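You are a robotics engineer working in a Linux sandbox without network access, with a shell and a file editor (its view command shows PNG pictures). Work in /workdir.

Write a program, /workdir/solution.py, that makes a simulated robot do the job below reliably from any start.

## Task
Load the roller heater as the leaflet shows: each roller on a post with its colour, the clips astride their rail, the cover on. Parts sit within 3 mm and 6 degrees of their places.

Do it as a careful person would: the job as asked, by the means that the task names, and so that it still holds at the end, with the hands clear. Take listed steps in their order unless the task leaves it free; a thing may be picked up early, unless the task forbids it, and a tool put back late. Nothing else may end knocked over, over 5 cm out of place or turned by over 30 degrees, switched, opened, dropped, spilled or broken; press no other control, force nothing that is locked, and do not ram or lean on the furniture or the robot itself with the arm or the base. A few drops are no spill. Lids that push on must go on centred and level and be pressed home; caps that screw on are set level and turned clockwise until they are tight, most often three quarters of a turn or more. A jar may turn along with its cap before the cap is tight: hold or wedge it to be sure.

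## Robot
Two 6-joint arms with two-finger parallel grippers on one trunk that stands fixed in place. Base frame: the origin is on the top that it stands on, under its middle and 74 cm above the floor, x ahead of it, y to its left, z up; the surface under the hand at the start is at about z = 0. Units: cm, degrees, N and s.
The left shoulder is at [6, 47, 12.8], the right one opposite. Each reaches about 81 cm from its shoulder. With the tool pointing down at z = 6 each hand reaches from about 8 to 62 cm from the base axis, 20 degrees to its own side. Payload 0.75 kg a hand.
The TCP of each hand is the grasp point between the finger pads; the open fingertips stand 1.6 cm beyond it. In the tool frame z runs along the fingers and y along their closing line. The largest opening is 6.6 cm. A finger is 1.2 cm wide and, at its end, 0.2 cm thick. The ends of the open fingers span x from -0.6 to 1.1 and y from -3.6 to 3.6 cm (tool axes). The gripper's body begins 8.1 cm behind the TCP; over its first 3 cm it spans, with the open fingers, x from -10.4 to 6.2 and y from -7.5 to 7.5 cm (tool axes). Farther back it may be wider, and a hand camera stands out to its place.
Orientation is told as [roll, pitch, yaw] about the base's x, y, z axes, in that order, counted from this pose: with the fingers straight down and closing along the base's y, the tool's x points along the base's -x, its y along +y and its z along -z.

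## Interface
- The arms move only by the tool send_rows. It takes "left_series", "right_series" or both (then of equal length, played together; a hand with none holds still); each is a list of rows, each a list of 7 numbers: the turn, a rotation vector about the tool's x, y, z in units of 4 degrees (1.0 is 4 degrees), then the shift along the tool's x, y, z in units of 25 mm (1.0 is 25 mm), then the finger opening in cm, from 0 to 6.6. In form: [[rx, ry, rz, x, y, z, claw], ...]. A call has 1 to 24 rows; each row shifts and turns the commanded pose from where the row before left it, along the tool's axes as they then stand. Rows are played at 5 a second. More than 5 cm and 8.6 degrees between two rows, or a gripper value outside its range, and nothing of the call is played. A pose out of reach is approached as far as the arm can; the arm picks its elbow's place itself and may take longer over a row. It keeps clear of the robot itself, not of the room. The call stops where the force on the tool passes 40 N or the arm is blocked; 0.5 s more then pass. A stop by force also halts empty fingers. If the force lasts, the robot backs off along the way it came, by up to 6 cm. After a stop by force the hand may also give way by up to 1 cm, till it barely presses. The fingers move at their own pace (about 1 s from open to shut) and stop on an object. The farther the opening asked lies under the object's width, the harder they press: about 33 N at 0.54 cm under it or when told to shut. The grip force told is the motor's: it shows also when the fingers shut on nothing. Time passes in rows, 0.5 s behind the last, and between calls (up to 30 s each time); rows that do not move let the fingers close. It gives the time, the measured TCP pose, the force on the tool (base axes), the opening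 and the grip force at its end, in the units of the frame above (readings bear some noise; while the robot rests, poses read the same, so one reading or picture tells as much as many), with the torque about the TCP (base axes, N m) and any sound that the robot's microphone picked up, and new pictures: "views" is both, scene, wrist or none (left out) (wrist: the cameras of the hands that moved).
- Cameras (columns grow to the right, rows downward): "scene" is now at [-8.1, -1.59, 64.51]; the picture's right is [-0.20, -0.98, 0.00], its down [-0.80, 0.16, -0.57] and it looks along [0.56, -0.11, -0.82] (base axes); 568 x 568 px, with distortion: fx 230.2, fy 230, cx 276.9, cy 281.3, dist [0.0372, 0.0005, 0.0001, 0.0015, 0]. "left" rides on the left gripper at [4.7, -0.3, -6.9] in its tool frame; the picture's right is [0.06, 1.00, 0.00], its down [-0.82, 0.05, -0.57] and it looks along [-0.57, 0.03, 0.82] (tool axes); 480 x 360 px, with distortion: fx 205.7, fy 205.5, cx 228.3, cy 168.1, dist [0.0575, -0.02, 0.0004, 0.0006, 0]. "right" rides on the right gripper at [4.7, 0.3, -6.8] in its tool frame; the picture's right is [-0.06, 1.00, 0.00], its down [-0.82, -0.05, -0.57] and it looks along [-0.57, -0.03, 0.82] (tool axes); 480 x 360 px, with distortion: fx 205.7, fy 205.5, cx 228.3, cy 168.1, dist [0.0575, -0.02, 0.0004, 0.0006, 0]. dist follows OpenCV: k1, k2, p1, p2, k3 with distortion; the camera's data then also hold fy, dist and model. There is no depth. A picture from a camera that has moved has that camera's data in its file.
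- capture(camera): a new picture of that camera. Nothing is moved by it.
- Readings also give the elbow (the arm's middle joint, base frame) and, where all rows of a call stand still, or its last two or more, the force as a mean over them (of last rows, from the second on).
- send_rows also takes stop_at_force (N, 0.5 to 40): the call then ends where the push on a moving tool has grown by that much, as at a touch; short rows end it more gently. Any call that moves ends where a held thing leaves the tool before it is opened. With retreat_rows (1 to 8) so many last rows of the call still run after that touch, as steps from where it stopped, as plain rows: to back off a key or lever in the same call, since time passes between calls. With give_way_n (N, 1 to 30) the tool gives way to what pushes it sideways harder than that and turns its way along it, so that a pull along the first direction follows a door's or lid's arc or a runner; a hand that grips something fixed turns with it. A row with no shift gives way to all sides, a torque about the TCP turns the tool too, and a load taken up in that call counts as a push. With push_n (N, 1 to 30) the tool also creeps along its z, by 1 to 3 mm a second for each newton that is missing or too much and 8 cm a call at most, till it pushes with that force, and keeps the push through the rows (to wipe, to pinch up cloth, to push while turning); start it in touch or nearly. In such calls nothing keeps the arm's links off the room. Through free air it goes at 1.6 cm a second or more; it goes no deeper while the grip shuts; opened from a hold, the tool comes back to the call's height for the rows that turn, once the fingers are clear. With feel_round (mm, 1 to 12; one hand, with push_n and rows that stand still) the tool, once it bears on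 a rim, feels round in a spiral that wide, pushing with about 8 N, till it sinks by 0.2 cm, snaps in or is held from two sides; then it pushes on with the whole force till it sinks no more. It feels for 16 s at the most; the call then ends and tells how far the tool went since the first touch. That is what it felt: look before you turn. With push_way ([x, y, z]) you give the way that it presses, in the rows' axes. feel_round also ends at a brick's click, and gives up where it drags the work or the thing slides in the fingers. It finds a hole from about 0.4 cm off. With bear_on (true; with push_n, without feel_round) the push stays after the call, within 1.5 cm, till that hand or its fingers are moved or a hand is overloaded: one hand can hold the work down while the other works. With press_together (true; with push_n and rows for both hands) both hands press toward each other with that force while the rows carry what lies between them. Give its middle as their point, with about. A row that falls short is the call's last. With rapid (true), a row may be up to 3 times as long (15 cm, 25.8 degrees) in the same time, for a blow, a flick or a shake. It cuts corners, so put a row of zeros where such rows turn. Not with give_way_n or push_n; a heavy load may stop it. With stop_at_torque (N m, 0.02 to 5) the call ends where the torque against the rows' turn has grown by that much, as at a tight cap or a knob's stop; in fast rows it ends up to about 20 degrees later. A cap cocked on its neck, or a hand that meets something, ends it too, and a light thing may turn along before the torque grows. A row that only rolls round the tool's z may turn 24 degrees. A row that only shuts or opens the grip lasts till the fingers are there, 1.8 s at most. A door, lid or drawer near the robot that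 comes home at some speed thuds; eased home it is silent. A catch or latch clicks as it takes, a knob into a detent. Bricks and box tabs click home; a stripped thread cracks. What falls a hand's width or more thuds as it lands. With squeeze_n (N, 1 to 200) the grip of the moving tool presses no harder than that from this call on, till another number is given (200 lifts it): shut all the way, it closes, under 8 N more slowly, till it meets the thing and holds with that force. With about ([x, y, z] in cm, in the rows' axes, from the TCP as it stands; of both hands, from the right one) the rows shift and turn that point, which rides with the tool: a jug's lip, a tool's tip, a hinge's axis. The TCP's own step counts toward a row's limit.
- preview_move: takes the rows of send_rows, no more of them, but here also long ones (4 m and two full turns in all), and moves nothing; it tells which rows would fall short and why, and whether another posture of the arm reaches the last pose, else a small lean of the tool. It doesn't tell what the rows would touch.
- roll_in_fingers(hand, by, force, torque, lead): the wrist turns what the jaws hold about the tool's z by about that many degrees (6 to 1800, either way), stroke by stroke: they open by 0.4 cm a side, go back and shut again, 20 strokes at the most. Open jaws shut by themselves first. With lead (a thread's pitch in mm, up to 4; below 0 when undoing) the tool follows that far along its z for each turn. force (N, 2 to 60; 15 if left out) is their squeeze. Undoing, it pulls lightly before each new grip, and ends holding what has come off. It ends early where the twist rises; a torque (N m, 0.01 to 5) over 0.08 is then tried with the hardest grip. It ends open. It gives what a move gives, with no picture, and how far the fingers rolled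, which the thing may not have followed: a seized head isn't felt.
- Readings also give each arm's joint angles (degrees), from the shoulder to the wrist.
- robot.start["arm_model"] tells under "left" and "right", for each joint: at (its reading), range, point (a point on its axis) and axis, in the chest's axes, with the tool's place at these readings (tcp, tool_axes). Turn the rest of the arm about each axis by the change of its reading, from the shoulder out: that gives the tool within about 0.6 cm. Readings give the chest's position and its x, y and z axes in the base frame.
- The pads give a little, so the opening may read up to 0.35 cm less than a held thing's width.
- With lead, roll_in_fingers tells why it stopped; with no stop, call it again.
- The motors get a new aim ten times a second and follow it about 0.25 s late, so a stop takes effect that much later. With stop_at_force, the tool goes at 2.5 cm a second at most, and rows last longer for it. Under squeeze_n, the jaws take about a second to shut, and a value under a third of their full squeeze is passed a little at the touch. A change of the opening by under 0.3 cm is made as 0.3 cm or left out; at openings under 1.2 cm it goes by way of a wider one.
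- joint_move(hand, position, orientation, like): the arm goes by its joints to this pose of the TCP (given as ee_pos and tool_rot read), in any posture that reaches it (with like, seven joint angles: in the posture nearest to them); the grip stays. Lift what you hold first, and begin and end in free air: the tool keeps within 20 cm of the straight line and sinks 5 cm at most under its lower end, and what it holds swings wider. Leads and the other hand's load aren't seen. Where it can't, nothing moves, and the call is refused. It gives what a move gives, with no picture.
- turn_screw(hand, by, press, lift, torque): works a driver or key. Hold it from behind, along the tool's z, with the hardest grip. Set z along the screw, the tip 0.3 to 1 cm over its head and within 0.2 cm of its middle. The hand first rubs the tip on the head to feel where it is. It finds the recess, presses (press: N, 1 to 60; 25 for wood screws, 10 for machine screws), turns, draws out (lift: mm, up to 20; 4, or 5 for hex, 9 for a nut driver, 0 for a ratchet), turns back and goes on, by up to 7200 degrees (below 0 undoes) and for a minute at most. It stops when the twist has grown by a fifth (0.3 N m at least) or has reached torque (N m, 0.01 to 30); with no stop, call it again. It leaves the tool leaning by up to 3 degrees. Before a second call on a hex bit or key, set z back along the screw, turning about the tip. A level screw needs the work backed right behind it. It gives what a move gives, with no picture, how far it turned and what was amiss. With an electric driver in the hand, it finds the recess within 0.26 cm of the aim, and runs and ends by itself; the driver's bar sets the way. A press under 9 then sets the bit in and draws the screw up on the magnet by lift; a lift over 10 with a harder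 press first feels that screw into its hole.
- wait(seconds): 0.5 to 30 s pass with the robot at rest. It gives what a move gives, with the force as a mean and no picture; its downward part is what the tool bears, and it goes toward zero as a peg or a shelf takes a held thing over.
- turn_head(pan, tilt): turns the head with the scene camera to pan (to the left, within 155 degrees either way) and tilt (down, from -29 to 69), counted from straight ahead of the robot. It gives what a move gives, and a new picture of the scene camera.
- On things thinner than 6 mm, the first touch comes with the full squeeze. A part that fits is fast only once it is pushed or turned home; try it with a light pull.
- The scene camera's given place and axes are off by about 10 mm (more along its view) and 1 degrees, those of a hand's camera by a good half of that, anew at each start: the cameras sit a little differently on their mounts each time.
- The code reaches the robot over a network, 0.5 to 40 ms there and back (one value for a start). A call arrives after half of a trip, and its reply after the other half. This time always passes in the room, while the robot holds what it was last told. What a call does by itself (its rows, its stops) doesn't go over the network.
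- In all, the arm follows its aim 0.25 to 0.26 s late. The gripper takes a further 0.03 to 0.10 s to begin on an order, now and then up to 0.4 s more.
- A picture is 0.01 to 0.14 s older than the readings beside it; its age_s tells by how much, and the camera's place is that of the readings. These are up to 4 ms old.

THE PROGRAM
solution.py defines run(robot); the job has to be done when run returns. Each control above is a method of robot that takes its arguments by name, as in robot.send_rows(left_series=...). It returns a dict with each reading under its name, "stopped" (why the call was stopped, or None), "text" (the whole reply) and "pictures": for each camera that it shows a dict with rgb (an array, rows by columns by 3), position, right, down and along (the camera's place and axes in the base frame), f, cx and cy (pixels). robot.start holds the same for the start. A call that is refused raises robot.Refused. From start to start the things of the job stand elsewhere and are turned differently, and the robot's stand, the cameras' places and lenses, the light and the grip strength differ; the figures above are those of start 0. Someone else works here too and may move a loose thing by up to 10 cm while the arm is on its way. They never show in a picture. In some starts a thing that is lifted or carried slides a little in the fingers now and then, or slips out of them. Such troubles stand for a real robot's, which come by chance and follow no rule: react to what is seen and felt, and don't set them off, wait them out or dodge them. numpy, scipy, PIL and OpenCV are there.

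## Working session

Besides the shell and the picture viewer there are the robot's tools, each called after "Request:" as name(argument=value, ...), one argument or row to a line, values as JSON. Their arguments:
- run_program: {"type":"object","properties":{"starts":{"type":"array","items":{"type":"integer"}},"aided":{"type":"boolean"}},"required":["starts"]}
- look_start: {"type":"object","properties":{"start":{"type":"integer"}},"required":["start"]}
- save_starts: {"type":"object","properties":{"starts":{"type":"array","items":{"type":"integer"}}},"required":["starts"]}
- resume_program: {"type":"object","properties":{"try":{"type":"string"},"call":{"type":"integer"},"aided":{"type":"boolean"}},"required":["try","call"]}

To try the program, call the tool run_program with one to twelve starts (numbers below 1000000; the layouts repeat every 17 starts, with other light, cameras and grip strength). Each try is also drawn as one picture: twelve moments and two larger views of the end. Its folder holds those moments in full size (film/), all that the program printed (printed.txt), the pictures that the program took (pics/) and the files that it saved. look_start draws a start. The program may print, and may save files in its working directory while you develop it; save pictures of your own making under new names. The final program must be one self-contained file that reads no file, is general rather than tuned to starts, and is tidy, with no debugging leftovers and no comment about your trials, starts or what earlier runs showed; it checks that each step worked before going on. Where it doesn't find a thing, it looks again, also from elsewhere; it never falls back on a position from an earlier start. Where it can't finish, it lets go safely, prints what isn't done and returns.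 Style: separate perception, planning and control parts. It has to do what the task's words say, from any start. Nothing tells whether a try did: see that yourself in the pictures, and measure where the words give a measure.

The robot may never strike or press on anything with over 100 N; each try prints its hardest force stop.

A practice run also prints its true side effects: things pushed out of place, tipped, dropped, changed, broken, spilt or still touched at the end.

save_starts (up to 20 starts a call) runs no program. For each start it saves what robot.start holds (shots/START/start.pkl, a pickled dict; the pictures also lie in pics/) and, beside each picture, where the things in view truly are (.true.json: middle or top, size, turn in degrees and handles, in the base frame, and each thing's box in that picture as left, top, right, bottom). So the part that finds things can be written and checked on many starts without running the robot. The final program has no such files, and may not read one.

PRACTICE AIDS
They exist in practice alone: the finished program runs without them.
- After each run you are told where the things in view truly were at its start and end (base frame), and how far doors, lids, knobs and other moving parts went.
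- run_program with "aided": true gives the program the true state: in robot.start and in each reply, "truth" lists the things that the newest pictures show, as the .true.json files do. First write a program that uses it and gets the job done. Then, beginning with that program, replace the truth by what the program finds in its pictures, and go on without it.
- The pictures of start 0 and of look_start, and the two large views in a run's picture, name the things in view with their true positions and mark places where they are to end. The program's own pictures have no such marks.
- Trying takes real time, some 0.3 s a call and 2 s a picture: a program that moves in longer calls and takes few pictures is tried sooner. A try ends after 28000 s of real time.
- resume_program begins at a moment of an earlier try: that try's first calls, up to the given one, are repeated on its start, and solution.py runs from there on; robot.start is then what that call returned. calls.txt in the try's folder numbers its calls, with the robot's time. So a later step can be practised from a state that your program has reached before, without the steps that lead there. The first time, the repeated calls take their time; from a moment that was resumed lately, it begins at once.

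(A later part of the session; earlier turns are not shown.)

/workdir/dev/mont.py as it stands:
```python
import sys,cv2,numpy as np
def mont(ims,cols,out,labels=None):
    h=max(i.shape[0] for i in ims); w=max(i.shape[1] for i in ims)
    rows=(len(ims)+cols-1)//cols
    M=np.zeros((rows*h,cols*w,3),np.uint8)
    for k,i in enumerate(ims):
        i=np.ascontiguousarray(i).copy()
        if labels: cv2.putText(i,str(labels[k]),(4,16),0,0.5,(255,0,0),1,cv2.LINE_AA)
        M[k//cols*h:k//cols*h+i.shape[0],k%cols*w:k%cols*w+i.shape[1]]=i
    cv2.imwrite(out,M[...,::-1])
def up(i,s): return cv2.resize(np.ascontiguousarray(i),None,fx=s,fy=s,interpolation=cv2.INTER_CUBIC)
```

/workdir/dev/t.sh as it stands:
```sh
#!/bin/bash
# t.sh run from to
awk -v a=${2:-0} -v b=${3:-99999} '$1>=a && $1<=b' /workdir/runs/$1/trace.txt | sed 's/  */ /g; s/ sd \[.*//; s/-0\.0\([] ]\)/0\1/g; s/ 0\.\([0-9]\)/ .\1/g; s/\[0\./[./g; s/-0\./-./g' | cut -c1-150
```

```bash
cd /workdir && cat src/70_plan.py src/60_table.py
```

```text
# =============================================================================
# Planning
# =============================================================================

CARRY = 13.5  # the height of a carried part's lowest point
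FULLY_OPEN, PICK_MARGIN, RELEASE_MARGIN = 6.6, 1.8, 0.7
RELAY_COST = 5.0
SIDE_ROOM = 59.5  # how far to either side the arms may go, since a wall may stand beside the table
GUARD = 16.5  # the robot lets the knuckles come no nearer than about this to the foot of their arm
KNUCKLES = np.array([(0, -3.5, -3.5), (0, 3.5, -3.5)])
LOWEST_JOINTS, HIGHEST_JOINTS = np.array([-130, -90, 27, -95, 20, -160]), np.array([130, 62, 158, 95, 119, 160])
WIDE_AIMS = ((30, 20), (30, 42), (45, 26))
FURTHER_AIMS = ((16, 8), (44, 4), (46, 46), (18, 30), (30, 56), (54, 14))

# A part goes to a slot, with its place in the heater's frame, or to a place on the table, with no slot.
Move = namedtuple("Move", "cost hand part grasp pick_turn slot place")


def reaches(q):
    return ((q > LOWEST_JOINTS) & (q < HIGHEST_JOINTS)).all(-1)


def carried(tools, points):
    """Points of the tool's frame, for a stack of tool poses."""
    return points @ np.swapaxes(tools[..., :3, :3], -1, -2) + tools[..., None, :3, 3]


def outreach(points):
    """How far the hand reaches toward the leaflet, which leans at the back of the table."""
    return (points[..., 0] - 0.5 * points[..., 2]).max(-1) - 46


def trespass(hand, tools):
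    """By how much the arm comes too near to a side wall or to the robot itself, for a stack of tool poses."""
    bearing, lean = np.radians(np.moveaxis(inverse_kinematics(hand, tools), -1, 0)[:2])
    elbow, body = shoulder(hand)[1] + UPPER_ARM[2] * np.sin(lean) * np.sin(bearing), carried(tools, HAND_BODY)
    aside = np.maximum(np.abs(elbow) + 3.5, np.abs(body[..., 1]).max(-1)) - SIDE_ROOM
    guarded = GUARD - np.linalg.norm(carried(tools, KNUCKLES) - shoulder(hand) * [1, 1, 0.25], axis=-1).min(-1)
    inside = 1.5 - clearance(body, ROBOT).min(-1)
    return np.maximum(aside, 0) + 0.3 * np.maximum(guarded, 0) ** 2 + 3 * np.maximum(inside, 0)


def roomy(hand, tool):
    """The tool's pose, shifted on the level as little as will give the arm room."""
    shifts = grid(9, 1.5)
    costs = 10 * trespass(hand, np.array([shifted(tool, by) for by in shifts])) + np.linalg.norm(shifts, axis=1)
    return shifted(tool, shifts[costs.argmin()])


def within_reach(model, tool, pivot):
    """The tool's pose, leant toward the shoulder about the pivot as far as the arm needs it."""
    axis = unit(np.cross(Z, shoulder(model.hand) - pivot))
    for angle in np.arange(0, 20, 0.5):
        leant = turned_about(tool, Rotation.from_rotvec(np.radians(angle) * axis).as_matrix(), pivot)
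        if model.joints(leant)[2] > LOWEST_JOINTS[2]:
            break
    return leant


def swing(model, start, end):
    """Poses on an arc round the shoulder, turning as the joints do on their straight way."""
    first, last, centre = model.joints(start), model.joints(end), shoulder(model.hand)
    a, b = (np.array([np.hypot(x, y), np.arctan2(y, x), z]) for x, y, z in (T[:3, 3] - centre for T in (start, end)))

    def pose_at(t):
        radius, bearing, z = a + t * (b - a)
        return pose(model.tool(first + t * (last - first))[:3, :3],
                    centre + [radius * np.cos(bearing), radius * np.sin(bearing), z])

    step = 20 * max((to_twist(inverse(pose_at(t)) @ pose_at(t + 0.05)) for t in (0, 0.5, 0.95)), key=np.linalg.norm)
    count = int(max(np.linalg.norm(step[3:]) / 3.0, np.degrees(np.linalg.norm(step[:3])) / 7.0)) + 1
    return [roomy(model.hand, pose_at(k / count)) for k in range(1, count)] + [end]


def aloft(kind, place):
    """The pose at which a part is carried over a place."""
    return shifted(place, max(CARRY - kind.span(place)[0], 0) * Z)


def drawn_back(tool, rise):
    """The tool's pose, drawn back along its fingers until it has risen by that much."""
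    return shifted(tool, tool[:3, 2] * rise / tool[2, 2])


def way_up(tool):
    """The way up between the fingers, scaled to rise by 1."""
    way = Z - tool[2, 1] * tool[:3, 1]
    return way / way[2]


def overshoot(grasp):
    """How far along the rail to aim a clip: it swivels toward the camera as it slides, the more if the hand leans."""
    return 0.02 + 0.002 * (180 - tilt_of(grasp.tool))


# ---- Where to look from -----------------------------------------------------

def vantages(model, aims, heights, pitches, ahead, asides=(0,)):
    """Tool poses that the arm reaches and from which its camera sees one of the aims, with their joint angles."""
    tools = []
    for aim, yaw, pitch, height, aside in itertools.product(aims, range(0, 360, 15), pitches, heights, asides):
        tool = tool_pose((0, 0, height), yaw, pitch)
        eye, ray = apply(tool, model.mount[:3, 3]), tool[:3, :3] @ [-ahead, aside, 1]
        tools.append(shifted(tool, aim - eye - ray * (aim[2] - eye[2]) / ray[2]))
    tools = np.array(tools)
    q, points = model.joints(tools), carried(tools, hand_points(FULLY_OPEN))
    clear = (clearance(points, ROBOT).min(-1) > 3) & (outreach(points) < 0) & (trespass(model.hand, tools) == 0)
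    good = reaches(q) & (q[:, 2] > 36) & (np.abs(q[:, 5]) < 110) & clear
    return tools[good], q[good]


def varied_vantages(model, aims, heights, count):
    """Vantages in postures that differ as much as they can."""
    tools, q = vantages(model, aims, heights, (-8, 4, 16, 28), 0.4)
    if not len(tools):
        return []
    spaced = q * [1, 1, 1, 2, 1, 0.5]
    gaps, chosen = -np.linalg.norm(spaced - spaced.mean(0), axis=1), []
    for _ in range(min(count, len(tools))):
        chosen.append(gaps.argmax())
        gaps = np.linalg.norm(spaced[:, None] - spaced[chosen], axis=2).min(1)
    return [tools[k] for k in chosen[:1] + sorted(chosen[1:], key=lambda k: q[k, 5])]


def heater_vantages(model, heater, count):
    return varied_vantages(model, apply(heater, [(x, 0, DECK_TOP) for x in (-5, 0, 5)]), (17, 23), count)


def side_stations(models, table, slot, busy):
    """For each hand a (hand, tool pose) from which a clip's seat is seen across the rail, the better first."""
    stations, corners = [], CLIP.corners(SLOTS[slot][1])
    for hand, model in models.items():
        tools, q = vantages(model, [apply(table.heater, corners.mean(0))], [CARRY + 2], (0, 12, 24), 0.2,
                            (-0.7, -0.35, 0, 0.35, 0.7))
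        eyes = apply(inverse(table.heater), carried(tools, model.mount[None, :3, 3])[:, 0])
        free = [(heater_shape(table.loaded).cast(eye, corners)[0] > np.linalg.norm(corners - eye, axis=1) - 1).mean()
                for eye in eyes]
        across, along, _ = np.abs(unit(eyes - corners.mean(0))).T
        costs = 0.15 * along + np.abs(q[:, 5]) / 1500 + 0.15 * (hand != busy) - np.square(free) * across.clip(0, 0.65)
        stations += [(costs[k], hand, tools[k]) for k in np.argsort(costs)[:1]]
    return [(hand, tool) for _, hand, tool in sorted(stations, key=lambda station: station[0])]


def stations_round(models, point):
    """A few (hand, tool pose) from which a point is seen from several sides."""
    hand = "left" if point[1] > 0 else "right"
    return [(hand, tool) for tool in varied_vantages(models[hand], [point], [max(17, point[2] + 9)], 4)]


def survey_rounds(models):
    """Lists of (hand, tool pose) that cover the table, first coarsely, then closely."""
    for height, aims in itertools.product((26, 19), (WIDE_AIMS, FURTHER_AIMS)):
        stations = []
        for hand, (x, y) in itertools.product(HANDS, aims):
            tools, q = vantages(models[hand], [np.array([x, y * SIDE[hand], 3.0])], [height], (0, 10, 20, 30), 0.33)
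            strain = (q[:, 5] / 90) ** 2 + ramp(q[:, 2], 60, 30) + (1 + tools[:, 2, 2]) * 10
            stations += [(hand, tools[k]) for k in np.argsort(strain)[:1]]
        yield stations


# ---- What to move, and how --------------------------------------------------

def share_in_sight(model, tools, points):
    """The share of the points that the camera sees beside the fingers, for a stack of tool poses."""
    seen = (points - carried(tools, model.mount[None, :3, 3])) @ tools[..., :3, :3]
    ahead, aside = -seen[..., 0] / seen[..., 2], np.abs(seen[..., 1]) / seen[..., 2]
    return ((ahead > -0.05) & (ahead < 0.4) & (aside < 0.9)).mean(-1)


def posture_costs(model, tools, rises, landmarks):
    """The cost to the arm of these tool poses, and of rising from them, first clear, then to carry."""
    low, clear, carrying = (model.joints(shifted(tools, rise * Z)) for rise in (0, *rises))
    cost = 2 * ramp(carrying[:, 2], 45, 11) ** 2 + 2 * ramp(clear[:, 2], 45, 22) ** 2
    cost += (low[:, 5] / 160) ** 2 + ramp(carrying[:, 4], 112, 120) + 50 * (carrying[:, 4] > 122)
    cost += 10 * np.max([trespass(model.hand, shifted(tools, rise * Z)) for rise in (0, rises[1])], 0)
    for rise in rises if landmarks is not None else ():
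        cost += 1.5 * np.exp(-8 * share_in_sight(model, shifted(tools, rise * Z), landmarks))
    return np.where(reaches(low) & reaches(clear), cost, np.inf)


def best_move(part, picks, puts, slot, place):
    total = picks.min(2) + puts.min(2)
    best = hand, grasp = np.unravel_index(total.argmin(), total.shape)
    pick_turn, put_turn = (part.kind.turns[costs[best].argmin()] for costs in (picks, puts))
    return Move(total[best], HANDS[hand], part, part.grasps[grasp], pick_turn, slot, place @ put_turn)


def cheapest(moves):
    return min((move for move in moves if move and np.isfinite(move.cost)), key=lambda move: move.cost, default=None)


class Planner:
    """Chooses the next move. Costs are arrays by hand, grasp and turn, infinite where a thing can't be done."""

    def __init__(self, models, table):
        self.models, self.table, self.slot = models, table, None

    def site_costs(self, kind, grasps, place, prisms, seated=False):
        """The costs of holding a part at a place."""
        tools = place @ kind.turns @ np.array([[grasp.tool] for grasp in grasps])
        tilt, cant = np.degrees(np.arccos(np.clip([-tools[..., 2, 2], np.abs(tools[..., 2, 1])], -1, 1)))
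        makeshift = np.array([[grasp.makeshift] for grasp in grasps])
        usable = (tilt < 60) & (cant > 55) & ~(makeshift & seated)
        cost = (makeshift + (tilt / (kind.easy if seated else 35)) ** 2 + ((90 - cant) / 15) ** 2)[usable]
        tools, bottom = tools[usable], kind.span(place)[0]

        margin = RELEASE_MARGIN if seated else PICK_MARGIN
        points = carried(tools, np.array([hand_points(grasp.width + margin) for grasp in grasps])[usable.nonzero()[0]])
        near = [p for p in prisms if np.hypot(*(p[:2] - place[:2, 3])) < 26 + np.hypot(*p[3:5]) + p[5]]
        gap = np.minimum(clearance(points, near), points[..., 2] + 0.3 - min(bottom, FOOT)).min(-1, initial=20)
        cost += np.where(gap > -0.3, 2 * np.exp(-gap / 0.5), np.inf) + 0.5 * np.maximum(outreach(points) - 1, 0)
        for failed in self.table.mishaps:
            alike = (tools[:, :3, :3] * failed[:3, :3]).sum((1, 2)) > 1 + 2 * np.cos(np.radians(25))
            cost += 2.5 * alike * (np.linalg.norm(tools[:, :3, 3] - failed[:3, 3], axis=1) < 2.5)

        rises = 1 + (kind.entry if seated else 1), max(CARRY - bottom, 2)
        landmarks = apply(self.table.heater, heater_shape(self.table.loaded).points[::3]) if seated else None
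        costs = np.full((len(HANDS), *usable.shape), np.inf)
        costs[:, usable] = [cost + posture_costs(self.models[hand], tools, rises, landmarks) for hand in HANDS]
        return costs

    def pick_costs(self, part):
        if part is self.table.hold:
            return np.array([[[0 if hand == part.hand else np.inf]] for hand in HANDS])
        return self.site_costs(part.kind, part.grasps, part.place, self.table.prisms([part]))

    def seat_costs(self, slot, grasps=None, also_loaded=()):
        kind, prisms = SLOTS[slot][0], self.table.prisms(self.table.strays(), also_loaded)
        grasps, seat = grasps or kind.grasps, self.table.seat(slot)
        costs = self.site_costs(kind, grasps, seat, prisms, seated=True)
        if kind is CLIP:  # a neighbour on the camera's side hides the divider that a clip is aimed by
            sides = -(seat @ kind.turns)[:, :3, 1]
            costs += 0.7 * (clearance(seat[:3, 3] + 3 * sides + 3 * Z, prisms) < 0)
        return costs

    def next_slot(self, picks):
        """The open slot that begins the cheapest order of filling them all, for parts that cost so much to pick."""
        handicap = np.minimum(picks.min(2), picks.min() + RELAY_COST).clip(0, 50)

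        @functools.lru_cache(maxsize=None)
        def cost(slot, earlier):
            return min((self.seat_costs(slot, also_loaded=earlier).min(2) + handicap).min(), 100)

        return min(itertools.permutations(self.table.open_slots()),
                   key=lambda order: sum(cost(slot, frozenset(order[:k])) for k, slot in enumerate(order)))[0]

    def bare_places(self, part, attitude, hands, count):
        """Poses on the bare table, clear of everything else and handy for these hands."""
        corners = part.kind.corners(attitude)
        ticks = np.array(list(itertools.product(np.linspace(0, 1, 7), repeat=2)))
        outline = np.c_[corners.min(0)[:2] - 1.0 + ticks * (np.ptp(corners, axis=0)[:2] + 2.0), 0 * ticks[:, 0]]
        shifts = CELLS[20:-16:4, 28:96:4].reshape(-1, 3)
        shifts = shifts[self.table.is_bare(outline + shifts[:, None]).mean(1) > 0.97]
        room = clearance(outline + shifts[:, None], self.table.prisms([part])).min(1)
        stretch = sum((np.linalg.norm((shifts - shoulder(hand))[:, :2], axis=1) - 42) ** 2 for hand in hands)
        order = np.argsort(stretch / 100 - np.minimum(room, 8) / 3 + ramp(np.linalg.norm(shifts, axis=1), 22, 12))
        return [shifted(attitude, shifts[k]) for k in order[room[order] > 1.0][:count]]

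    def stopover(self, part, picks, onward, rests=(np.eye(4),)):
        """The best move to a place on the table from which a further move, with these costs, takes the part on."""
        kind, prisms, moves = part.kind, self.table.prisms([part]), []
        hands = [HANDS[costs.min((1, 2)).argmin()] for costs in (picks, onward)]
        for rest in rests:
            yaws = [0] if kind.round and tilt_of(rest) < 1 else range(0, 180 if tilt_of(rest) < 1 else 360, 45)
            for attitude in turned(rest, yaws):
                for place in self.bare_places(part, attitude, hands, max(24 // len(yaws), 4)):
                    there = self.site_costs(kind, kind.grasps, place, prisms)
                    puts = self.site_costs(kind, part.grasps, place, prisms) if part is self.table.hold else there
                    move = best_move(part, picks, puts, None, place)
                    moves.append(move._replace(cost=move.cost + RELAY_COST + (there.min(2) + onward.min(2)).min()))
        return cheapest(moves)

    def turn_over(self, part, picks):
        """The best move that lays a part down so that a hand can stand it up from there."""
        tilts = np.array([[180 - tilt_of(grasp.tool)] for grasp in part.kind.grasps])
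        onward = np.where(tilts < 56, (tilts / 35) ** 2, np.inf) * np.ones((len(HANDS), 1, 1))
        return self.stopover(part, picks, onward + 0.01 * picks.min((1, 2), keepdims=True).clip(0, 50), part.kind.rests)

    def refuge(self, hold):
        """Where to put down a part that isn't to go on."""
        move = self.stopover(hold, self.pick_costs(hold), self.pick_costs(hold))
        return move.place if move else hold.origin

    def next_move(self):
        """The next move, or None."""
        table = self.table
        options = sorted(((part, self.pick_costs(part)) for part in table.candidates()), key=lambda o: o[1].min())
        if not table.hold or self.slot not in table.open_slots():
            self.slot = self.next_slot(options[0][1])
        seats = self.seat_costs(self.slot)
        move = cheapest(best_move(part, picks, self.seat_costs(self.slot, part.grasps) if table.hold else seats,
                                  self.slot, SLOTS[self.slot][1]) for part, picks in options)
        for part, picks in options:
            least = RELAY_COST + picks.min() + seats.min()
            if np.isfinite(least) and (not move or part is options[0][0] and move.cost > least):
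                move = cheapest([move, self.stopover(part, picks, seats)]) or self.turn_over(part, picks)
        return move


# ---- What is known of the table ---------------------------------------------

CELLS = np.stack(np.meshgrid(np.arange(0, 60, 0.5), np.arange(-60, 60, 0.5), [0.0]), -1)[:, :, 0]
AMONG_POSTS = 7.0  # about the height at which a part lies that has fallen on the heater

# Obstacles are rounded upright prisms: x, y, yaw, half x, half y, radius, top.
ROBOT = [(0, 0, 0, 0, 0, 6.0, 5.0), (-2, 0, 0, 0, 0, 3.5, 70.0),
         *((*shoulder(hand)[:2], 0, 0, 0, radius, top)
           for hand in HANDS for radius, top in ((10.5, 1.5), (7.0, 7.5), (4.0, 18.0)))]


def prisms_of(blocks, place):
    return [(*place[:2, 3], yaw_of(place), half_x, half_y, radius, place[2, 3] + top)
            for half_x, half_y, radius, top in blocks]


def bulk_of(kind, place):
    if tilt_of(place) < 1:
        return prisms_of(kind.blocks, place)
    corners = kind.corners(place)
    middle, size, yaw = cv2.minAreaRect(corners[:, :2].astype(np.float32))
    return [(*middle, yaw, size[0] / 2, size[1] / 2, 0, corners[:, 2].max())]


def clearance(points, prisms):
    """How far each point lies outside the nearest prism."""
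    gap = np.full(points.shape[:-1], 20.0)
    for x, y, yaw, half_x, half_y, radius, top in prisms:
        out = np.abs((points[..., :2] - (x, y)) @ turn(2, yaw)[:2, :2]) - (half_x, half_y)
        aside = np.hypot(*np.moveaxis(np.maximum(out, 0), -1, 0)) + np.minimum(out.max(-1), 0) - radius
        gap = np.minimum(gap, np.maximum(aside, points[..., 2] - top))
    return gap


class Part:
    """A loose part. One that is seen nearly upright is taken to stand."""

    def __init__(self, kind, place, doubt=0.0):
        self.kind, self.grasps = kind, kind.grasps
        self.seen_at(place, doubt)

    def seen_at(self, place, doubt=0.0):
        self.middle, self.doubt = apply(place, self.kind.shape.middle), doubt
        if tilt_of(place) < self.kind.lean + 2:
            place = upright(*(self.middle - self.kind.shape.middle[2] * Z), yaw_of(place))
        self.place = place


class Hold:
    """A part in a hand, and the pose that it came from. Its place and foot are in the tool's frame."""

    def __init__(self, kind, hand, grasp, origin):
        self.kind, self.hand, self.origin = kind, hand, origin
        self.held_by(grasp)

    def held_by(self, grasp):
        self.grasp, self.grasps, self.place = grasp, [grasp], inverse(grasp.tool)
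        self.foot = self.place[:3, 3]


class Table:
    """The heater, its loaded slots, the parts that are loose or in a hand, and where the table is bare.

    lost      the kind of the part that went missing last, and the point at which to look for it
    mishaps   the tool poses at which picking or placing has gone wrong
    bare      for each cell of the table, the sum of the votes on whether it is bare
    """

    def __init__(self):
        self.heater, self.loaded, self.loose, self.hold = None, frozenset(), [], None
        self.lost, self.mishaps, self.bare = None, [], np.zeros(CELLS.shape[:2])

    def seat(self, slot):
        return self.heater @ SLOTS[slot][1]

    def open_slots(self):
        """The empty slots of the leaflet's first unfinished step."""
        empty = [slot for slot in range(len(SLOTS)) if slot not in self.loaded]
        return [slot for slot in empty if SLOTS[slot][0] is SLOTS[empty[0]][0]]

    def needed(self):
        return Counter(kind for slot, (kind, _) in enumerate(SLOTS) if slot not in self.loaded)

    def missing(self):
        """The kinds of which fewer parts are known than are still needed."""
        return list(self.needed() - Counter(part.kind for part in self.loose))

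    def on_heater(self, point):
        return (np.abs(apply(inverse(self.heater), point)[:2]) < (13.5, 7.5)).all()

    def strays(self):
        return [part for part in self.loose if self.on_heater(part.middle)]

    def candidates(self):
        """The parts that may go next: the one in the hand, any that lie on the heater, else all of the step."""
        parts = [part for part in self.loose if part.kind is SLOTS[self.open_slots()[0]][0]]
        return [self.hold] if self.hold else [part for part in parts if part in self.strays()] or parts

    def note(self, part):
        """Enter a part, unless a better sighting has one there. A doubtful sighting may be farther off its part."""
        same = [other for other in self.loose if np.linalg.norm(other.middle - part.middle)
                < 2.0 + (other.kind is part.kind) * min(14 * max(other.doubt, part.doubt), 1.6)]
        if all(other.doubt >= part.doubt for other in same):
            self.loose = [other for other in self.loose if other not in same] + [part]

    def lose(self, kind, place, radius=0.0):
        """A part is gone from that place, and others within the radius may have been knocked."""
        point = apply(place, kind.shape.middle)
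        point[2] = (AMONG_POSTS if self.on_heater(point) else FOOT) + kind.shows_at
        self.loose, self.lost = [part for part in self.loose if apart(part.place, place) > radius], (kind, point)

    def things(self, parts=()):
        """The heater and these parts, each as (shape, pose)."""
        return [(heater_shape(self.loaded), self.heater), *((part.kind.shape, part.place) for part in parts)]

    def prisms(self, without=(), also_loaded=()):
        prisms = [*ROBOT, *prisms_of([(13.5, 7.5, 0, DECK_TOP)], self.heater),
                  *prisms_of([(0.3, 6.1, 0, RAIL_TOP)], self.heater @ upright(RAIL_X, 0))]
        for slot, (kind, _) in enumerate(SLOTS):
            if slot in self.loaded or slot in also_loaded:
                prisms += bulk_of(kind, self.seat(slot))
            elif kind.round:
                prisms += prisms_of([(0, 0, POST_RADIUS[kind.stuff], POST_TOP - DECK_TOP)], self.seat(slot))
        for part in self.loose:
            if part not in without:
                prisms += bulk_of(part.kind, part.place)
        return prisms

    def is_bare(self, points):
        cells = ((points[..., :2] - CELLS[0, 0, :2]) / 0.5).round().astype(int)
        column, line = np.moveaxis(np.clip(cells, 0, np.array(CELLS.shape[1::-1]) - 1), -1, 0)
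        return self.bare[line, column] > 0

    def rule_out(self, point):
        self.bare[np.linalg.norm(CELLS - point, axis=-1) < 3] = -np.inf
```

```bash
cd /workdir && dev/t.sh 045_start130 655 690 | cut -c1-220; echo ------; dev/t.sh 045_start135 565 595 | cut -c1-220
```

```text
 655 go r [25.45 -21.82 7.94] miss [-.1 .0 .1] [.01 -.12 .01] b0.3 L[.12 -.16 .31] F [1 5 -2] w 1.66
 656 go r [25.47 -21.94 7.94] miss [-.1 .0 .1] [-.02 -.00 .00] b0.3 L[-.04 .02 .13] F [4 11 1] w 1.66
 657 go r [25.46 -21.97 7.52] miss [.0 -.1 0] [.00 .03 .07] b0.0 L[-.13 .05 -.19] F [-1 -2 3] w 1.66
 658 go r [25.44 -21.94 7.33] miss [-.1 -.1 -.1] [.02 .00 -.06] b0 L[-.09 .04 -.31] F [-1 -3 3] w 1.66
 659 go r [25.43 -21.88 7.05] miss [0 .2 0] [.03 -.06 .03] b0 P0.8 L[.26 .10 .46] F [-1 -4 1] w 1.66
 660 go r [25.42 -21.87 6.90] miss [-.1 .2 -.1] [.04 -.07 -.10] b0 P0.5 L[.22 -.07 .14] F [-7 -12 2] w 1.66
 661 go r [25.43 -21.88 6.90] miss [-.2 .2 -.3] [.03 -.06 -.25] b0 P1.9 L[.18 -.07 -.19] F [-8 -5 10] w 1.66
 662 go r [25.43 -21.87 6.89] miss [-.4 .2 .2] [.03 -.07 -.24] b0 P5.5 L[.12 -.09 .27] F [-2 -2 13] w 1.66
 663 go r [25.43 -21.89 6.87] miss [-.4 .1 .2] [.03 -.05 -.23] b0 P8.9 L[.02 -.08 .10] F [-1 4 20] w 1.66
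 664 go r [25.45 -21.96 6.78] miss [-.5 0 .1] [.01 .02 -.16] b0 P12.1 L[-.20 .17 -.22] F [0 6 20] w 1.66
 665 go r [25.45 -21.96 6.77] miss [-.6 .0 .1] [.01 .02 -.24] b0 P14.4 L[-.20 .18 -.21] F [-1 -5 15] w 1.66
 666 go r [25.44 -21.94 6.65] miss [-.2 .3 .2] [.02 .00 -.14] b0 P17.8 L[.22 .09 .55] F [1 -4 18] w 1.66
 667 go r [25.44 -21.97 6.54] miss [-.1 .3 .2] [.02 .03 -.14] b0 P19.8 L[.17 .09 .45] F [-1 0 20] w 1.66
 668 go r [25.30 -22.00 6.14] miss [.1 -.5 .4] [.15 .05 .19] b0 P21.8 L[-.09 .04 -.02] F [-0 -0 19] w 1.66
 668 pressed to 26 N, left -.19 miss [.15 .05] push 19 max 22
 669 go r [25.31 -21.97 5.87] miss [-.2 -.5 .3] [.15 .03 .02] b0 P19.1 L[-.16 .04 -.25] F [-3 -4 20] w 1.66
 670 go r [25.30 -21.98 5.52] miss [.4 -.1 -.3] [.16 .04 .10] b0 P18.8 L[.28 .06 -.06] F [-4 -7 18] w 1.66
 671 go r [25.35 -21.94 5.38] miss [.0 0 -.2] [.10 -.01 -.11] b0 P17.2 L[.16 -.01 -.20] F [-6 -4 23] w 1.66
 672 go r [25.37 -21.98 5.28] miss [-.2 0 .2] [.08 .04 -.15] b0 P18.9 L[.05 .03 .10] F [-8 -11 22] w 1.66
 673 go r [25.37 -21.98 5.26] miss [-.3 -.1 .4] [.09 .04 -.15] b0 P21.1 L[-.02 .03 .15] F [-5 -3 28] w 1.66
 674 go r [25.37 -21.98 5.25] miss [-.3 -.1 .5] [.09 .03 -.14] b0 P23.4 L[-.01 .01 .27] F [-4 -1 28] w 1.66
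 675 go r [25.38 -21.99 5.23] miss [-.3 -.1 .5] [.08 .04 -.12] b0 P25.6 L[-.03 .05 .27] F [-6 -9 27] w 1.66
 675 pressed to 26 N, left .12 miss [.08 .04] push 27 max 27
 675 pressed to 26 N, left 1.04 miss [.08 .04] push 27 max 27
 676 go r [25.58 -21.85 9.48] miss [.0 0 .0] [-.01 .01 -.02] b0.0 F [-7 -8 2] w 1.66
 677 fingers 2.36 -> 2.3
 678 go r [25.98 -21.85 14.47] miss [0 .2 0] [-.02 -.04 .03] b0.3 F [1 -1 -8] w 2.37
 678 CHECK_SEATED
 679 fit heater 66/66 s0.00 at [29.32 -11.24 .03] yaw -86.7 tilt .1 d [.1 .1 -.1][-.05 .06 .03]
 679 fit clip 62/73 s0.94 at [25.34 -21.89 5.39] yaw -87.8 tilt 1.9 d [-1.9 -.6 -1.1][.00 -.08 .38]
 679 SEEN 10 [-1.9 -.6 -1.1][.00 -.08 .38] eye [-.1 -.4 .9]
 680 go r [30.53 -31.26 15.75] miss [.1 .8 .0] [-.14 -.32 -.25] b0.0 F [8 6 3] w 6.59
 681 fit heater 78/85 s0.00 at [29.35 -11.27 .00] yaw -86.9 tilt .2 d [.2 0 -.3][-.02 .09 .00]
 681 fit clip 152/176 s0.92 at [25.35 -22.06 5.32] yaw -87.0 tilt 3.6 d [-3.0 -2.2 -.1][.17 -.06 .33]
 681 SEEN 10 [-3.0 -2.2 -.1][.17 -.06 .33] eye [.6 0 .8]
 681 SITS 10 [-2.1 -1.1 -1.0][.03 -.02 .23] n 2 felt .24
 681 PLAN ('right', 'cover', '[43.0 -42.5 9.6]', 'grasp', 0, 'pitch 0', 'slot', 14, '[.0 .0 4.3]', 'tilt 0', 'cost 1.2')
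 681 PICK
 682 go r [43.01 -42.45 15.15] miss [0 .7 .2] [-.06 -.07 .00] b0.0 F [-12 -2 -6] w 3.2
 683 find cover 161/228 s0.92 at [43.18 -43.09 .42] yaw 89.3 tilt .4 d [.4 .1 -1.1][-.56 -.23 -.08]
 684 go r [43.34 -42.97 15.17] miss [.1 .5 -.3] [-.10 -.11 -.10] b0.0 F [-12 -1 -5] w 3.2
 685 go r [43.38 -42.99 13.92] miss [.0 .5 -.1] [-.13 -.09 -.07] b0.1 F [1 0 6] w 3.2
 686 go r [43.32 -43.09 13.27] miss [.1 .1 .2] [-.07 .01 -.05] b0.1 F [2 0 6] w 3.2
 687 go r [43.29 -43.12 12.58] miss [.1 .1 .1] [-.04 .05 -.01] b0.1 F [2 0 6] w 3.2
 688 find cover 187/245 s0.90 at [43.17 -43.07 .42] yaw 89.5 tilt .4 d [.4 .0 .1][.01 .08 .00]
 689 go r [43.23 -43.07 11.30] miss [-.3 -.2 .3] [.00 .00 -.03] b0.0 F [2 0 7] w 3.2
 690 go r [43.32 -43.03 10.51] miss [.1 .0 -.4] [-.09 -.04 .09] b-.1 F [2 -0 6] w 3.2
------
 565 go r [25.09 -19.90 7.99] miss [.0 .0 .2] [-.00 .04 -.04] b0.1 L[.00 -.04 .16] F [1 1 5] w 1.63
 566 go r [25.08 -19.89 7.57] miss [.1 0 .1] [.00 .03 .07] b0.1 L[-.01 .03 .07] F [1 2 6] w 1.63
 567 go r [25.09 -19.90 7.05] miss [.2 0 .0] [-.01 .04 .18] b0.0 L[-.00 .07 .09] F [-1 -4 0] w 1.63
 568 go r [25.07 -19.87 6.92] miss [-.1 .2 -.1] [.01 .01 -.12] b-.1 L[.10 .05 .11] F [-2 -8 2] w 1.63
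 569 go r [25.08 -19.81 6.94] miss [-.3 .3 -.2] [.01 -.05 -.27] b-.1 P1.8 L[.11 .03 -.01] F [-5 -7 7] w 1.63
 570 go r [25.07 -19.81 6.94] miss [-.4 .1 -.3] [.01 -.05 -.25] b-.1 P5.9 L[-.03 -.04 -.39] F [-5 -9 9] w 1.63
 571 go r [25.07 -19.79 6.93] miss [-.4 .1 -.1] [.01 -.07 -.24] b-.1 P9.7 L[-.03 -.01 -.19] F [-0 -1 16] w 1.63
 572 go r [25.06 -19.85 6.68] miss [-.1 -.1 .3] [.02 -.01 -.00] b-.1 P13.2 L[.01 -.03 .31] F [-1 -3 11] w 1.63
 573 go r [25.05 -19.85 6.48] miss [-.1 0 -.2] [.03 -.01 -.05] b-.1 P13.3 L[-.01 .03 -.21] F [-1 1 16] w 1.63
 574 go r [25.04 -19.84 6.28] miss [.1 -.1 -.1] [.04 -.02 .06] b-.1 P14.1 L[.03 -.02 -.06] F [-0 -2 12] w 1.63
 574 pressed to 26 N, left -.06 miss [.04 -.02] push 13 max 14
 575 go r [25.03 -19.86 6.11] miss [-.2 0 .1] [.06 -.00 -.08] b-.1 P13.2 L[.02 .07 .09] F [-0 1 16] w 1.63
 576 go r [25.04 -19.85 5.84] miss [0 -.2 .3] [.05 -.01 .02] b-.1 P14.5 L[-.03 -.06 .14] F [-1 -2 14] w 1.63
 577 go r [25.02 -19.84 5.61] miss [-.1 -.1 -.3] [.06 -.02 -.01] b-.1 P14.3 L[-.01 .03 -.41] F [-0 2 15] w 1.63
 578 go r [25.02 -19.86 5.27] miss [.1 0 .2] [.06 -.00 .09] b-.1 P14.5 L[.11 .04 .29] F [-3 -1 14] w 1.63
 578 pressed to 26 N, left .09 miss [.06 -.00] push 13 max 15
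 579 go r [25.02 -19.84 5.25] miss [-.3 .2 .2] [.06 -.02 -.23] b-.1 P13.1 L[.13 .03 .32] F [-5 -5 20] w 1.63
 580 go r [25.03 -19.85 5.23] miss [-.3 .1 .1] [.06 -.01 -.23] b-.1 P16.8 L[.04 .04 .08] F [-7 -8 21] w 1.63
 581 go r [25.03 -19.85 5.23] miss [-.3 .1 .1] [.06 -.01 -.25] b-.1 P20.4 L[.04 .04 .08] F [-5 -6 26] w 1.63
 581 pressed to 24 N, left .97 miss [.06 -.01] push 24 max 24
 582 go r [25.40 -19.77 9.36] miss [0 0 -.1] [-.02 .01 .00] b-.1 F [-5 -11 -2] w 1.63
 583 fingers 2.33 -> 2.2
 584 go r [25.51 -19.82 14.54] miss [-.4 -.2 -.3] [.01 .01 -.04] b0 F [0 -1 -8] w 2.32
 584 CHECK_SEATED
 585 fit heater 113/133 s0.00 at [30.29 -9.74 .02] yaw -93.7 tilt .2 d [.2 .0 -.1][-.03 .10 .02]
 585 fit clip 106/130 s0.93 at [25.10 -19.81 5.24] yaw -93.1 tilt 2.0 d [-2.1 .3 .7][-.02 -.01 .24]
 585 SEEN 10 [-2.1 .3 .7][-.02 -.01 .24] eye [0 -.4 .9]
 586 go r [30.69 -28.82 15.91] miss [-.1 .5 .0] [-.35 -.48 -.41] b0.0 F [9 8 4] w 6.61
 587 fit heater 98/106 s0.00 at [30.25 -9.75 -.04] yaw -93.6 tilt .1 d [.1 0 0][-.02 .06 -.04]
 587 fit clip 131/156 s0.93 at [25.12 -19.99 5.24] yaw -93.7 tilt 2.1 d [-1.1 -1.7 -.1][.15 .04 .28]
 587 SEEN 10 [-1.1 -1.7 -.1][.15 .04 .28] eye [.6 .1 .8]
 587 SITS 10 [-1.6 -.7 .2][.02 .03 .17] n 2 felt .17
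 587 PLAN ('right', 'clip', '[24.3 -53.6 2.4]', 'grasp', 21, 'pitch 5', 'slot', None, '[14.0 -8.0 .0]', 'tilt 0', 'cost 10.5')
 587 PICK
 588 go r [24.19 -52.42 15.29] miss [.1 .8 .1] [-.16 -.15 -.24] b0.0 F [9 -0 3] w 4.1
 589 find clip 154/163 s0.94 at [24.13 -53.39 .61] yaw 103.3 tilt .2 d [.0 -.2 .9][.25 .07 .11]
 590 go r [24.30 -53.39 15.41] miss [-.1 .4 0] [-.17 -.01 -.26] b0.0 F [-8 4 -5] w 4.1
 591 go r [24.39 -53.29 10.73] miss [.1 .6 .3] [-.26 -.10 -.22] b0.0 F [-1 -1 6] w 4.1
 592 go r [24.23 -53.29 8.35] miss [.0 .1 .0] [-.09 -.10 .06] b0.1 F [0 0 6] w 4.1
 593 go r [24.16 -53.43 7.38] miss [.1 .0 .2] [-.03 .03 -.04] b0.0 F [1 1 6] w 4.1
 594 go r [24.19 -53.47 6.60] miss [0 .2 .2] [-.05 .08 .08] b0.0 F [0 2 5] w 4.1
 595 go r [24.07 -53.41 6.04] miss [0 -.1 -.1] [.07 .02 -.03] b-.1 F [-0 -2 7] w 4.1
```

```bash
cd /workdir && cat dev/raw.py; ls runs | tail -12; ls runs/045_start130 | head; cat src/50_find.py
```

```text
"""raw.py run scale call...: the raw pictures of these calls, turned upright; optional crop via env CROP=x0,y0,x1,y1"""
import sys,os; sys.path.insert(0,'/workdir/dev')
import replay, numpy as np, cv2
from mont import mont
run=sys.argv[1]; s=float(sys.argv[2]); ks=list(map(int,sys.argv[3:])); st,C=replay.calls(run); ims=[]
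for k in ks:
    for c,p in replay.withpics(run,k,C[k-1][2])['pictures'].items():
        im=p['rgb'] if c=='scene' else p['rgb'][::-1,::-1]
        if os.environ.get('CROP'): a=list(map(int,os.environ['CROP'].split(','))); im=im[a[1]:a[3],a[0]:a[2]]
        ims.append(cv2.resize((255*(im/255)**.8).astype(np.uint8),None,fx=s,fy=s,interpolation=cv2.INTER_CUBIC))
mont(ims,max(1,min(len(ims),1950//ims[0].shape[1])),'/workdir/tmp/a.png',ks)
044_start121
044_start124
044_start127
045_start128
045_start129
045_start130
045_start131
045_start132
045_start133
045_start134
045_start135
045_start136
calls.pkl
calls.txt
film
film.png
pics
printed.txt
solution.py
trace.txt
FOOT = 0.5  # about the height at which a loose part stands, on a tray or on the table


def spots(view, stuff, height, radius, ring=None, length=0.0, least=0.3, count=12):
    """Where at that height a disc or a bar of the stuff shows, with none of it in a ring round it."""
    step = 0.2
    x, y = np.meshgrid(np.arange(0, 66, step), np.arange(-70, 70, step))
    pixels = view.project(np.stack([x, y, np.full_like(x, height)], -1))
    value = view.sample(view.map_of(stuff), pixels) * ~view.hidden(pixels)
    offsets = np.stack(np.meshgrid(*2 * [np.arange(-30, 31) * step]), -1)
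    yaws, scores = np.arange(0, 180, 15 if length else 180), []
    for yaw in yaws:
        along, across = np.moveaxis(np.abs(offsets @ turn(2, yaw)[:2, :2]), -1, 0)
        distance = np.hypot(np.maximum(along - length / 2, 0), across)
        kernel = (distance <= radius) / (distance <= radius).sum()
        if ring:
            band = (distance >= ring[0]) & (distance <= ring[1])
            kernel = kernel - 1.3 * band / band.sum()
        scores.append(cv2.filter2D(value, -1, kernel))
    score, found = np.max(scores, 0), []
    while len(found) < count and score.max() > least:
        cell = np.unravel_index(score.argmax(), score.shape)
        found.append((x[cell], y[cell], yaws[np.argmax([each[cell] for each in scores])]))
        score[np.hypot(x - x[cell], y - y[cell]) < 1.8 + length] = 0
    return found


def fit_heater(view, loaded, guess, doubt=spread((0.05, 0.05, 0.3), (0.1, 0.1, 0.03)), reaches=(8, 5, 4, 3)):
    fit = Fit(view, heater_shape(loaded), guess, doubt, reaches)
    return fit if fit.good(10, 0.6) else None


def find_heater(view, loaded, near=None, radius=32.0, swing=180):
    """Search for the heater round a pose, or on the whole table."""
    shape, stuffs = heater_shape(loaded), (DARK, PURPLE, PINK, GREEN)
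    starts = turned(upright(30, 0) if near is None else near, np.arange(-swing, swing, 10) + 5)
    rough = search(view, shape, starts, radius, min(2.0, radius / 5), stuffs, count=4)
    fine = [search(view, shape, turned(T, (-6, -3, 0, 3, 6)), 2.0, 0.4, stuffs)[0] for _, T in rough]
    for score, T in sorted(fine, key=lambda entry: -entry[0])[:2]:
        fit = fit_heater(view, loaded, T, spread((0.05, 0.05, 3), (1, 1, 0.03)), (12, 9, 6, 4, 3, 2.5))
        if score > 0.2 and fit and fit.support >= 70:
            return fit
    return None


def find_heater_askew(view, loaded, near):
    """Search for the heater in a view whose camera may point some degrees away from where it is read to."""
    for axis, angle in ((0, 0), *itertools.product((0, 1), (-7, 7))):
        tipped = copy.copy(view)
        tipped.camera = turned_about(view.camera, turn(axis, angle), view.eye)
        fit = find_heater(tipped, loaded, near, 7, 15)
        if fit:
            return fit
    return None


def part_doubt(kind, shift, tilt, swing):
    return spread((tilt, tilt, 0.001 if kind.round else swing), shift)


def scored_fit(view, kind, guess, doubt, reaches, others):
    fit = Fit(view, kind.shape, guess, doubt, reaches, others)
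    fit.score = match(view, kind.shape, fit.pose, np.zeros((1, 3)), [kind.stuff], others)[0]
    return fit


def fit_part(view, kind, guess, shift=0.3, tilt=0.3, swing=3.0, reaches=(6, 4, 3, 2.5), others=()):
    """Fit a part that should be within about that shift, tilt and turn of the guess."""
    fit = scored_fit(view, kind, guess, part_doubt(kind, shift, tilt, swing), reaches, others)
    return fit if fit.good(25, 0.4) and fit.score > 0.4 else None


def merit(fit):
    return fit.score + fit.share if fit else 0.0


def best_of(fits):
    return max(filter(None, fits), key=merit, default=None)


def find_near(view, kind, guess, radius, swing, others):
    step = 4 if kind is COVER else 12
    starts = [guess] if kind.round else turned(guess, np.arange(-(swing // step), swing // step + 1) * step)
    apart_from_others = view.without(kind.stuff, others)
    rough = search(apart_from_others, kind.shape, starts, radius, max(0.15, radius / 12), [kind.stuff], 3)
    tilt = 0.3 if tilt_of(guess) < 1 else 3
    return best_of(fit_part(view, kind, T, tilt=tilt, swing=6, others=others) for score, T in rough if score > 0.35)


def find_part(view, kind, guess, radius, swing=0, others=()):
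    """Search for a part within a radius and a turn of the guess. A clip is tried crosswise too: it looks much alike."""
    fit = find_near(view, kind, guess, radius, swing, others)
    crosswise = kind is CLIP and find_near(view, kind, guess @ upright(0, 0, 0, 90), radius, max(swing, 24), others)
    return crosswise if merit(crosswise) > merit(fit) + 0.1 else fit


def find_seated(view, kind, seat, others):
    """A part on its seat, or some way up its post or rail."""
    play = 0.25 if kind is COVER else 0.1
    return best_of(fit_part(view, kind, shifted(seat, rise * Z), (play, play, 0.3), 0.6 * kind.lean, 2, others=others)
                   for rise in np.arange(0, kind.entry + 0.3, 0.5))


def merged(kind, sightings, felt):
    """How a part sits on its seat, from sightings (pose, eye) and from the height at which it was felt to stop.

    A sighting tells little of how far off the part is, since blur changes its size.
    """
    middles = np.array([apply(T, kind.shape.middle) for T, _ in sightings])
    rays = unit(middles - [eye for _, eye in sightings])
    along = rays[:, :, None] * rays[:, None]
    across, about = np.eye(3) - 0.99 * along, along + 0.15 * np.eye(3)
    if felt is not None:
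        across, middles = np.r_[across, [np.diag(0.02 * Z)]], np.r_[middles, [kind.shape.middle + felt * Z]]
    middle, spin = (np.linalg.solve(weights.sum(0), np.einsum("kij,kj->i", weights, values))
                    for weights, values in ((across, middles), (about, [to_twist(T)[:3] for T, _ in sightings])))
    R = Rotation.from_rotvec(spin).as_matrix()
    return pose(R, middle - R @ kind.shape.middle)


def find_held(view, kind, tool, grasp, others):
    """A part between the fingers, which may have slid or swivelled there."""
    def fit_at(T):
        return fit_part(view, kind, T, 0.25, 2.5, 2.5, (8, 6, 4, 3, 2.5), others)

    fit = fit_at(tool @ inverse(grasp.tool))
    if fit and fit.score > 0.55 and fit.share > 0.6 and not (kind.round and grasp.makeshift):
        return fit
    slides = grid(1.5, 0.25)[:, :2] @ tool[:3, [0, 2]].T
    swivelled = [tool @ turned_about(inverse(grasp.tool), turn(1, angle), grasp.pinch) for angle in range(-48, 49, 6)]
    return best_of([fit, *(fit_at(T) for _, T in best_shifts(view, kind.shape, swivelled, slides, [kind.stuff], 6))])


def handle_spots(view, foot):
    return spots(view, MAROON, foot + COVER_TOP + 1.3, 0.7, (2.2, 3.0), 5.6, 0.5, 3)


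def find_standing(view, kind):
    """The poses of all parts of a kind that stand on the table or on a tray, and how doubtful each is."""
    if kind.round:
        size, radius, swing = kind.blocks[0, 2], 0.4, 0
        places = spots(view, kind.stuff, FOOT + ROLLER_HEIGHT, 0.42 * size, (0.62 * size, 0.92 * size), least=0.2)
    elif kind is CLIP:
        places, radius, swing = spots(view, YELLOW, FOOT + 2.2, 1.1, least=0.5), 1.0, 48
    else:
        places, radius, swing = handle_spots(view, FOOT), 1.5, 12
    found = []
    for x, y, yaw in places:
        fit = find_part(view, kind, upright(x, y, FOOT, yaw), radius, swing)
        if fit and fit.score > 0.55 and fit.share > 0.5 and -1.6 < fit.pose[2, 3] - FOOT < 1.0:
            middle = apply(fit.pose, kind.shape.middle)
            x, y, _ = view.unproject(view.project(middle), FOOT + kind.shape.middle[2])
            found.append((upright(x, y, FOOT, yaw_of(fit.pose)), np.trace(fit.covariance[3:, 3:])))
    return found


def find_stains(view, kind, floor):
    """Points at which a part may lie, any way up, on a floor of that height."""
    height = floor + kind.shows_at
    places = handle_spots(view, floor) if kind is COVER else spots(view, kind.stuff, height, 0.7, least=0.55)
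    return [np.array([x, y, height]) for x, y, _ in places]


def top_evidence(view, kind, place):
    """How plainly a roller shows a tinted disc, not a dark bore, within the white rim where this pose has its top."""
    evidence, ring = 0.0, kind.blocks[0, 2] * np.array([turn(2, angle)[:, 0] for angle in range(0, 360, 20)])
    for height, out in ((0, -1), (ROLLER_HEIGHT, 1)):
        pixels = view.project(apply(place, np.array([0.2 * ring, 0.75 * ring]) + height * Z))
        middle, rim = np.log(np.median(view.sample(view.rgb, pixels), 1) + 5)
        tinted = ramp((middle - rim) @ TINTS[kind.stuff], 0.08, 0.15)
        hollow = (1 - tinted) * ramp((rim - middle).mean(), 0.5, 0.9)
        facing = out * place[:3, 2] @ unit(view.eye - apply(place, height * Z))
        evidence += out * (tinted - hollow) * ramp(facing, 0.12, 0.4) * (1 - view.hidden(pixels).mean())
    return evidence


def right_way_up(views, kind, place, needed):
    """The pose, turned end over end if it is a roller's and the views give that much evidence for it."""
    if kind.round and sum(top_evidence(view, kind, place) for view in views) < -needed:
        return place @ pose(turn(0, 180), ROLLER_HEIGHT * Z)
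    return place


def triangulate(views, stuff, near):
    """The middle of the patch of that stuff that the views share round a point."""
    points = near + grid(4.0, 0.25) + np.arange(max(0.8 - near[2], -6), 8, 0.25)[:, None, None] * Z
    votes = np.zeros(points.shape[:2])
    for view in views:
        patches = np.where(view.blind > 0, 0.3, view.map_of(stuff)).astype(np.float32)
        votes = votes + view.sample(cv2.GaussianBlur(patches, (0, 0), 4), view.project(points))
    return points[votes >= 0.9 * votes.max()].mean(0) if votes.max() > 0.45 * len(views) else None


def attitudes(kind):
    """Rotations that cover all ways that a part may lie."""
    count = np.arange(160 if kind.round else 110)
    tilts = np.degrees(np.arccos(1 - 2 * count / count[-1]))
    return [turn(2, 137.5 * k) @ turn(1, tilt) @ turn(2, spin) for k, tilt in zip(count, tilts)
            for spin in range(0, 180, 180 if kind.round else 20) if kind.rests or tilt < 50]


def fit_jointly(views, kind, guess, others):
    """Fit a part to several views at once. Returns how well it agrees with them, and its pose."""
    carry = adjoint(pose(p=kind.shape.middle))
    loose = carry @ part_doubt(kind, 0.4, 6, 6) @ carry.T
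    for reach in (8, 8, 6, 5, 4, 3):
        fits = [Fit(view, kind.shape, guess, loose, [reach], others) for view in views]
        weights = [np.linalg.inv(fit.covariance + spread(0.3, 0.08)) for fit in fits]
        pull = sum(weight @ to_twist(inverse(guess) @ fit.pose) for weight, fit in zip(weights, fits))
        guess = guess @ from_twist(np.linalg.solve(sum(weights), pull))
    fits = [scored_fit(view, kind, guess, spread(0.3, 0.05), [3], others) for view in views]
    return np.average([merit(fit) for fit in fits], weights=[fit.expected + 1 for fit in fits]) / 2, guess


def find_fallen(views, kind, near, others):
    """The pose of a part that lies any way round a point, from several views, or None."""
    middle = triangulate(views, kind.stuff, near)
    if middle is None:
        return None
    guesses, shifts = [pose(R, middle - R @ kind.shape.middle) for R in attitudes(kind)], grid(0.6, 0.3)
    guesses.sort(key=lambda T: -sum(match(view, kind.shape, T, shifts, [kind.stuff]).max() for view in views))
    for _ in range(2):
        agreement, place = max((fit_jointly(views, kind, T, others) for T in guesses[:16]), key=lambda entry: entry[0])
        guesses = [turned_about(place, place[:3, :3] @ R @ place[:3, :3].T, apply(place, kind.shape.middle))
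                   for R in (turn(0, 0), turn(0, 180), turn(2, 90))]
    sunk = max(-kind.span(place)[0], 0)
    return shifted(right_way_up(views, kind, place, 0), sunk * Z) if agreement > 0.6 and sunk < 1.5 else None


def wood_votes(view, points):
    """Votes for and against bare wood at these points. Those against count less, since things hide the table."""
    pixels = view.project(points)
    hue, saturation, value = np.moveaxis(cv2.cvtColor(view.sample(view.rgb, pixels), cv2.COLOR_RGB2HSV), -1, 0)
    return np.where((hue > 15) & (hue < 50) & (saturation > 0.27) & (value > 60), 1.0, -0.5) * ~view.hidden(pixels)
```

```bash
cd /workdir && CROP=120,0,360,240 python3 dev/raw.py 045_start130 3 653 679 681 2>&1 | tail -3; dev/t.sh 045_start130 635 656 | cut -c1-200; ls runs/045_start130/film
```

```text
 635 fingers .0 -> 1.66
 636 go r [32.94 -40.77 13.70] miss [-.5 .5 -.5] [.03 -.26 -.19] b0.0 F [1 1 -8] w 1.66
 636 PLAN ('right', 'clip', 'held', 'grasp', 0, 'pitch 24', 'slot', 10, '[10.4 -4.5 5.0]', 'tilt 0', 'cost 4.3')
 636 SEAT
 637 go r [25.38 -21.85 13.75] miss [-.6 -.2 .2] [.02 -.13 -.25] b0.0 F [-4 -9 -4] w 1.66
 638 held clip 64/74 s0.91 at [25.24 -21.72 13.88] yaw -85.4 tilt 1.5 d [.5 .9 1.3][-.03 -.04 .10]
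 638 fit heater 107/114 s0.00 at [29.27 -11.34 .02] yaw -86.4 tilt .0 d [.0 0 .2][.01 -.01 .02]
 638 AIM foot in seat [-.29 -.24 8.85] sidestep [.00 .07 .00]
 639 go r [25.53 -21.72 11.45] miss [-.5 .1 .0] [-.03 -.27 -.35] b0.0 L[.11 -.56 .03] F [3 10 3] w 1.66
 640 go r [25.50 -21.99 9.90] miss [-.1 .0 .2] [-.00 -.00 .12] b0.1 L[.01 .20 .41] F [-1 0 4] w 1.66
 641 go r [25.53 -21.99 9.16] miss [-.1 .0 0] [-.04 -.00 .04] b0.0 L[-.11 .11 -.04] F [-5 -8 -3] w 1.66
 642 go r [25.54 -21.88 8.54] miss [-.2 .0 -.2] [-.05 -.11 -.08] b0.1 L[-.10 -.11 -.29] F [-4 -8 -1] w 1.66
 643 held clip 68/75 s0.91 at [25.56 -21.81 8.48] yaw -86.5 tilt 3.4 d [.6 -.6 .3][.02 .04 -.04]
 643 fit heater 71/81 s0.00 at [29.26 -11.29 .04] yaw -86.6 tilt .1 d [0 .1 -.2][-.05 -.01 .04]
 643 AIM foot in seat [-.13 .11 3.45] sidestep [.00 .07 .00]
 644 go r [25.42 -21.78 8.44] miss [-.2 -.2 -.3] [.03 -.16 .03] b0.1 L[-.05 -.06 -.44] F [0 2 -1] w 1.66
 645 go r [25.40 -21.91 8.40] miss [.0 -.1 -.3] [.06 -.03 .05] b0.1 L[.04 .08 -.29] F [4 5 2] w 1.66
 646 go r [25.38 -22.06 8.03] miss [.1 -.2 .2] [.08 .11 .02] b0.1 L[-.01 .06 -.00] F [-0 -3 1] w 1.66
 647 go r [25.37 -22.07 7.81] miss [.5 -.3 .0] [.09 .13 .22] b0.1 L[.00 .09 -.11] F [-4 -9 -1] w 1.66
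 648 go r [25.54 -21.92 7.90] miss [.1 .2 -.1] [-.08 -.02 -.09] b-.1 L[.07 -.13 .07] F [-4 -8 -1] w 1.66
 649 go r [25.45 -21.81 7.86] miss [-.2 -.1 -.1] [.01 -.13 .05] b0.0 L[.02 -.08 -.00] F [1 6 -0] w 1.66
 650 go r [25.45 -21.82 8.11] miss [-.6 .1 .0] [.01 -.12 -.25] b0 L[-.02 -.06 -.06] F [4 11 -0] w 1.66
 651 go r [25.41 -22.01 8.10] miss [-.1 .0 -.1] [.05 .07 .01] b0.2 L[-.03 .28 -.08] F [5 10 -0] w 1.66
 652 go r [25.51 -22.00 8.20] miss [0 .2 .0] [-.05 .06 -.10] b-.1 L[.01 .05 .12] F [-3 -8 -4] w 1.66
 653 go r [25.53 -21.99 7.88] miss [.1 .1 .1] [-.07 .05 -.03] b0.0 L[-.05 -.01 .09] F [-5 -8 -1] w 1.66
 654 go r [25.49 -21.85 7.95] miss [-.1 .1 0] [-.03 -.09 -.07] b0.1 L[.08 -.14 .13] F [-3 -9 -2] w 1.66
 655 go r [25.45 -21.82 7.94] miss [-.1 .0 .1] [.01 -.12 .01] b0.3 L[.12 -.16 .31] F [1 5 -2] w 1.66
 656 go r [25.47 -21.94 7.94] miss [-.1 .0 .1] [-.02 -.00 .00] b0.3 L[-.04 .02 .13] F [4 11 1] w 1.66
00_0s.png
01_38s.png
02_64s.png
03_103s.png
04_161s.png
05_202s.png
06_282s.png
07_349s.png
08_482s.png
09_664s.png
10_738s.png
11_821s.png
```

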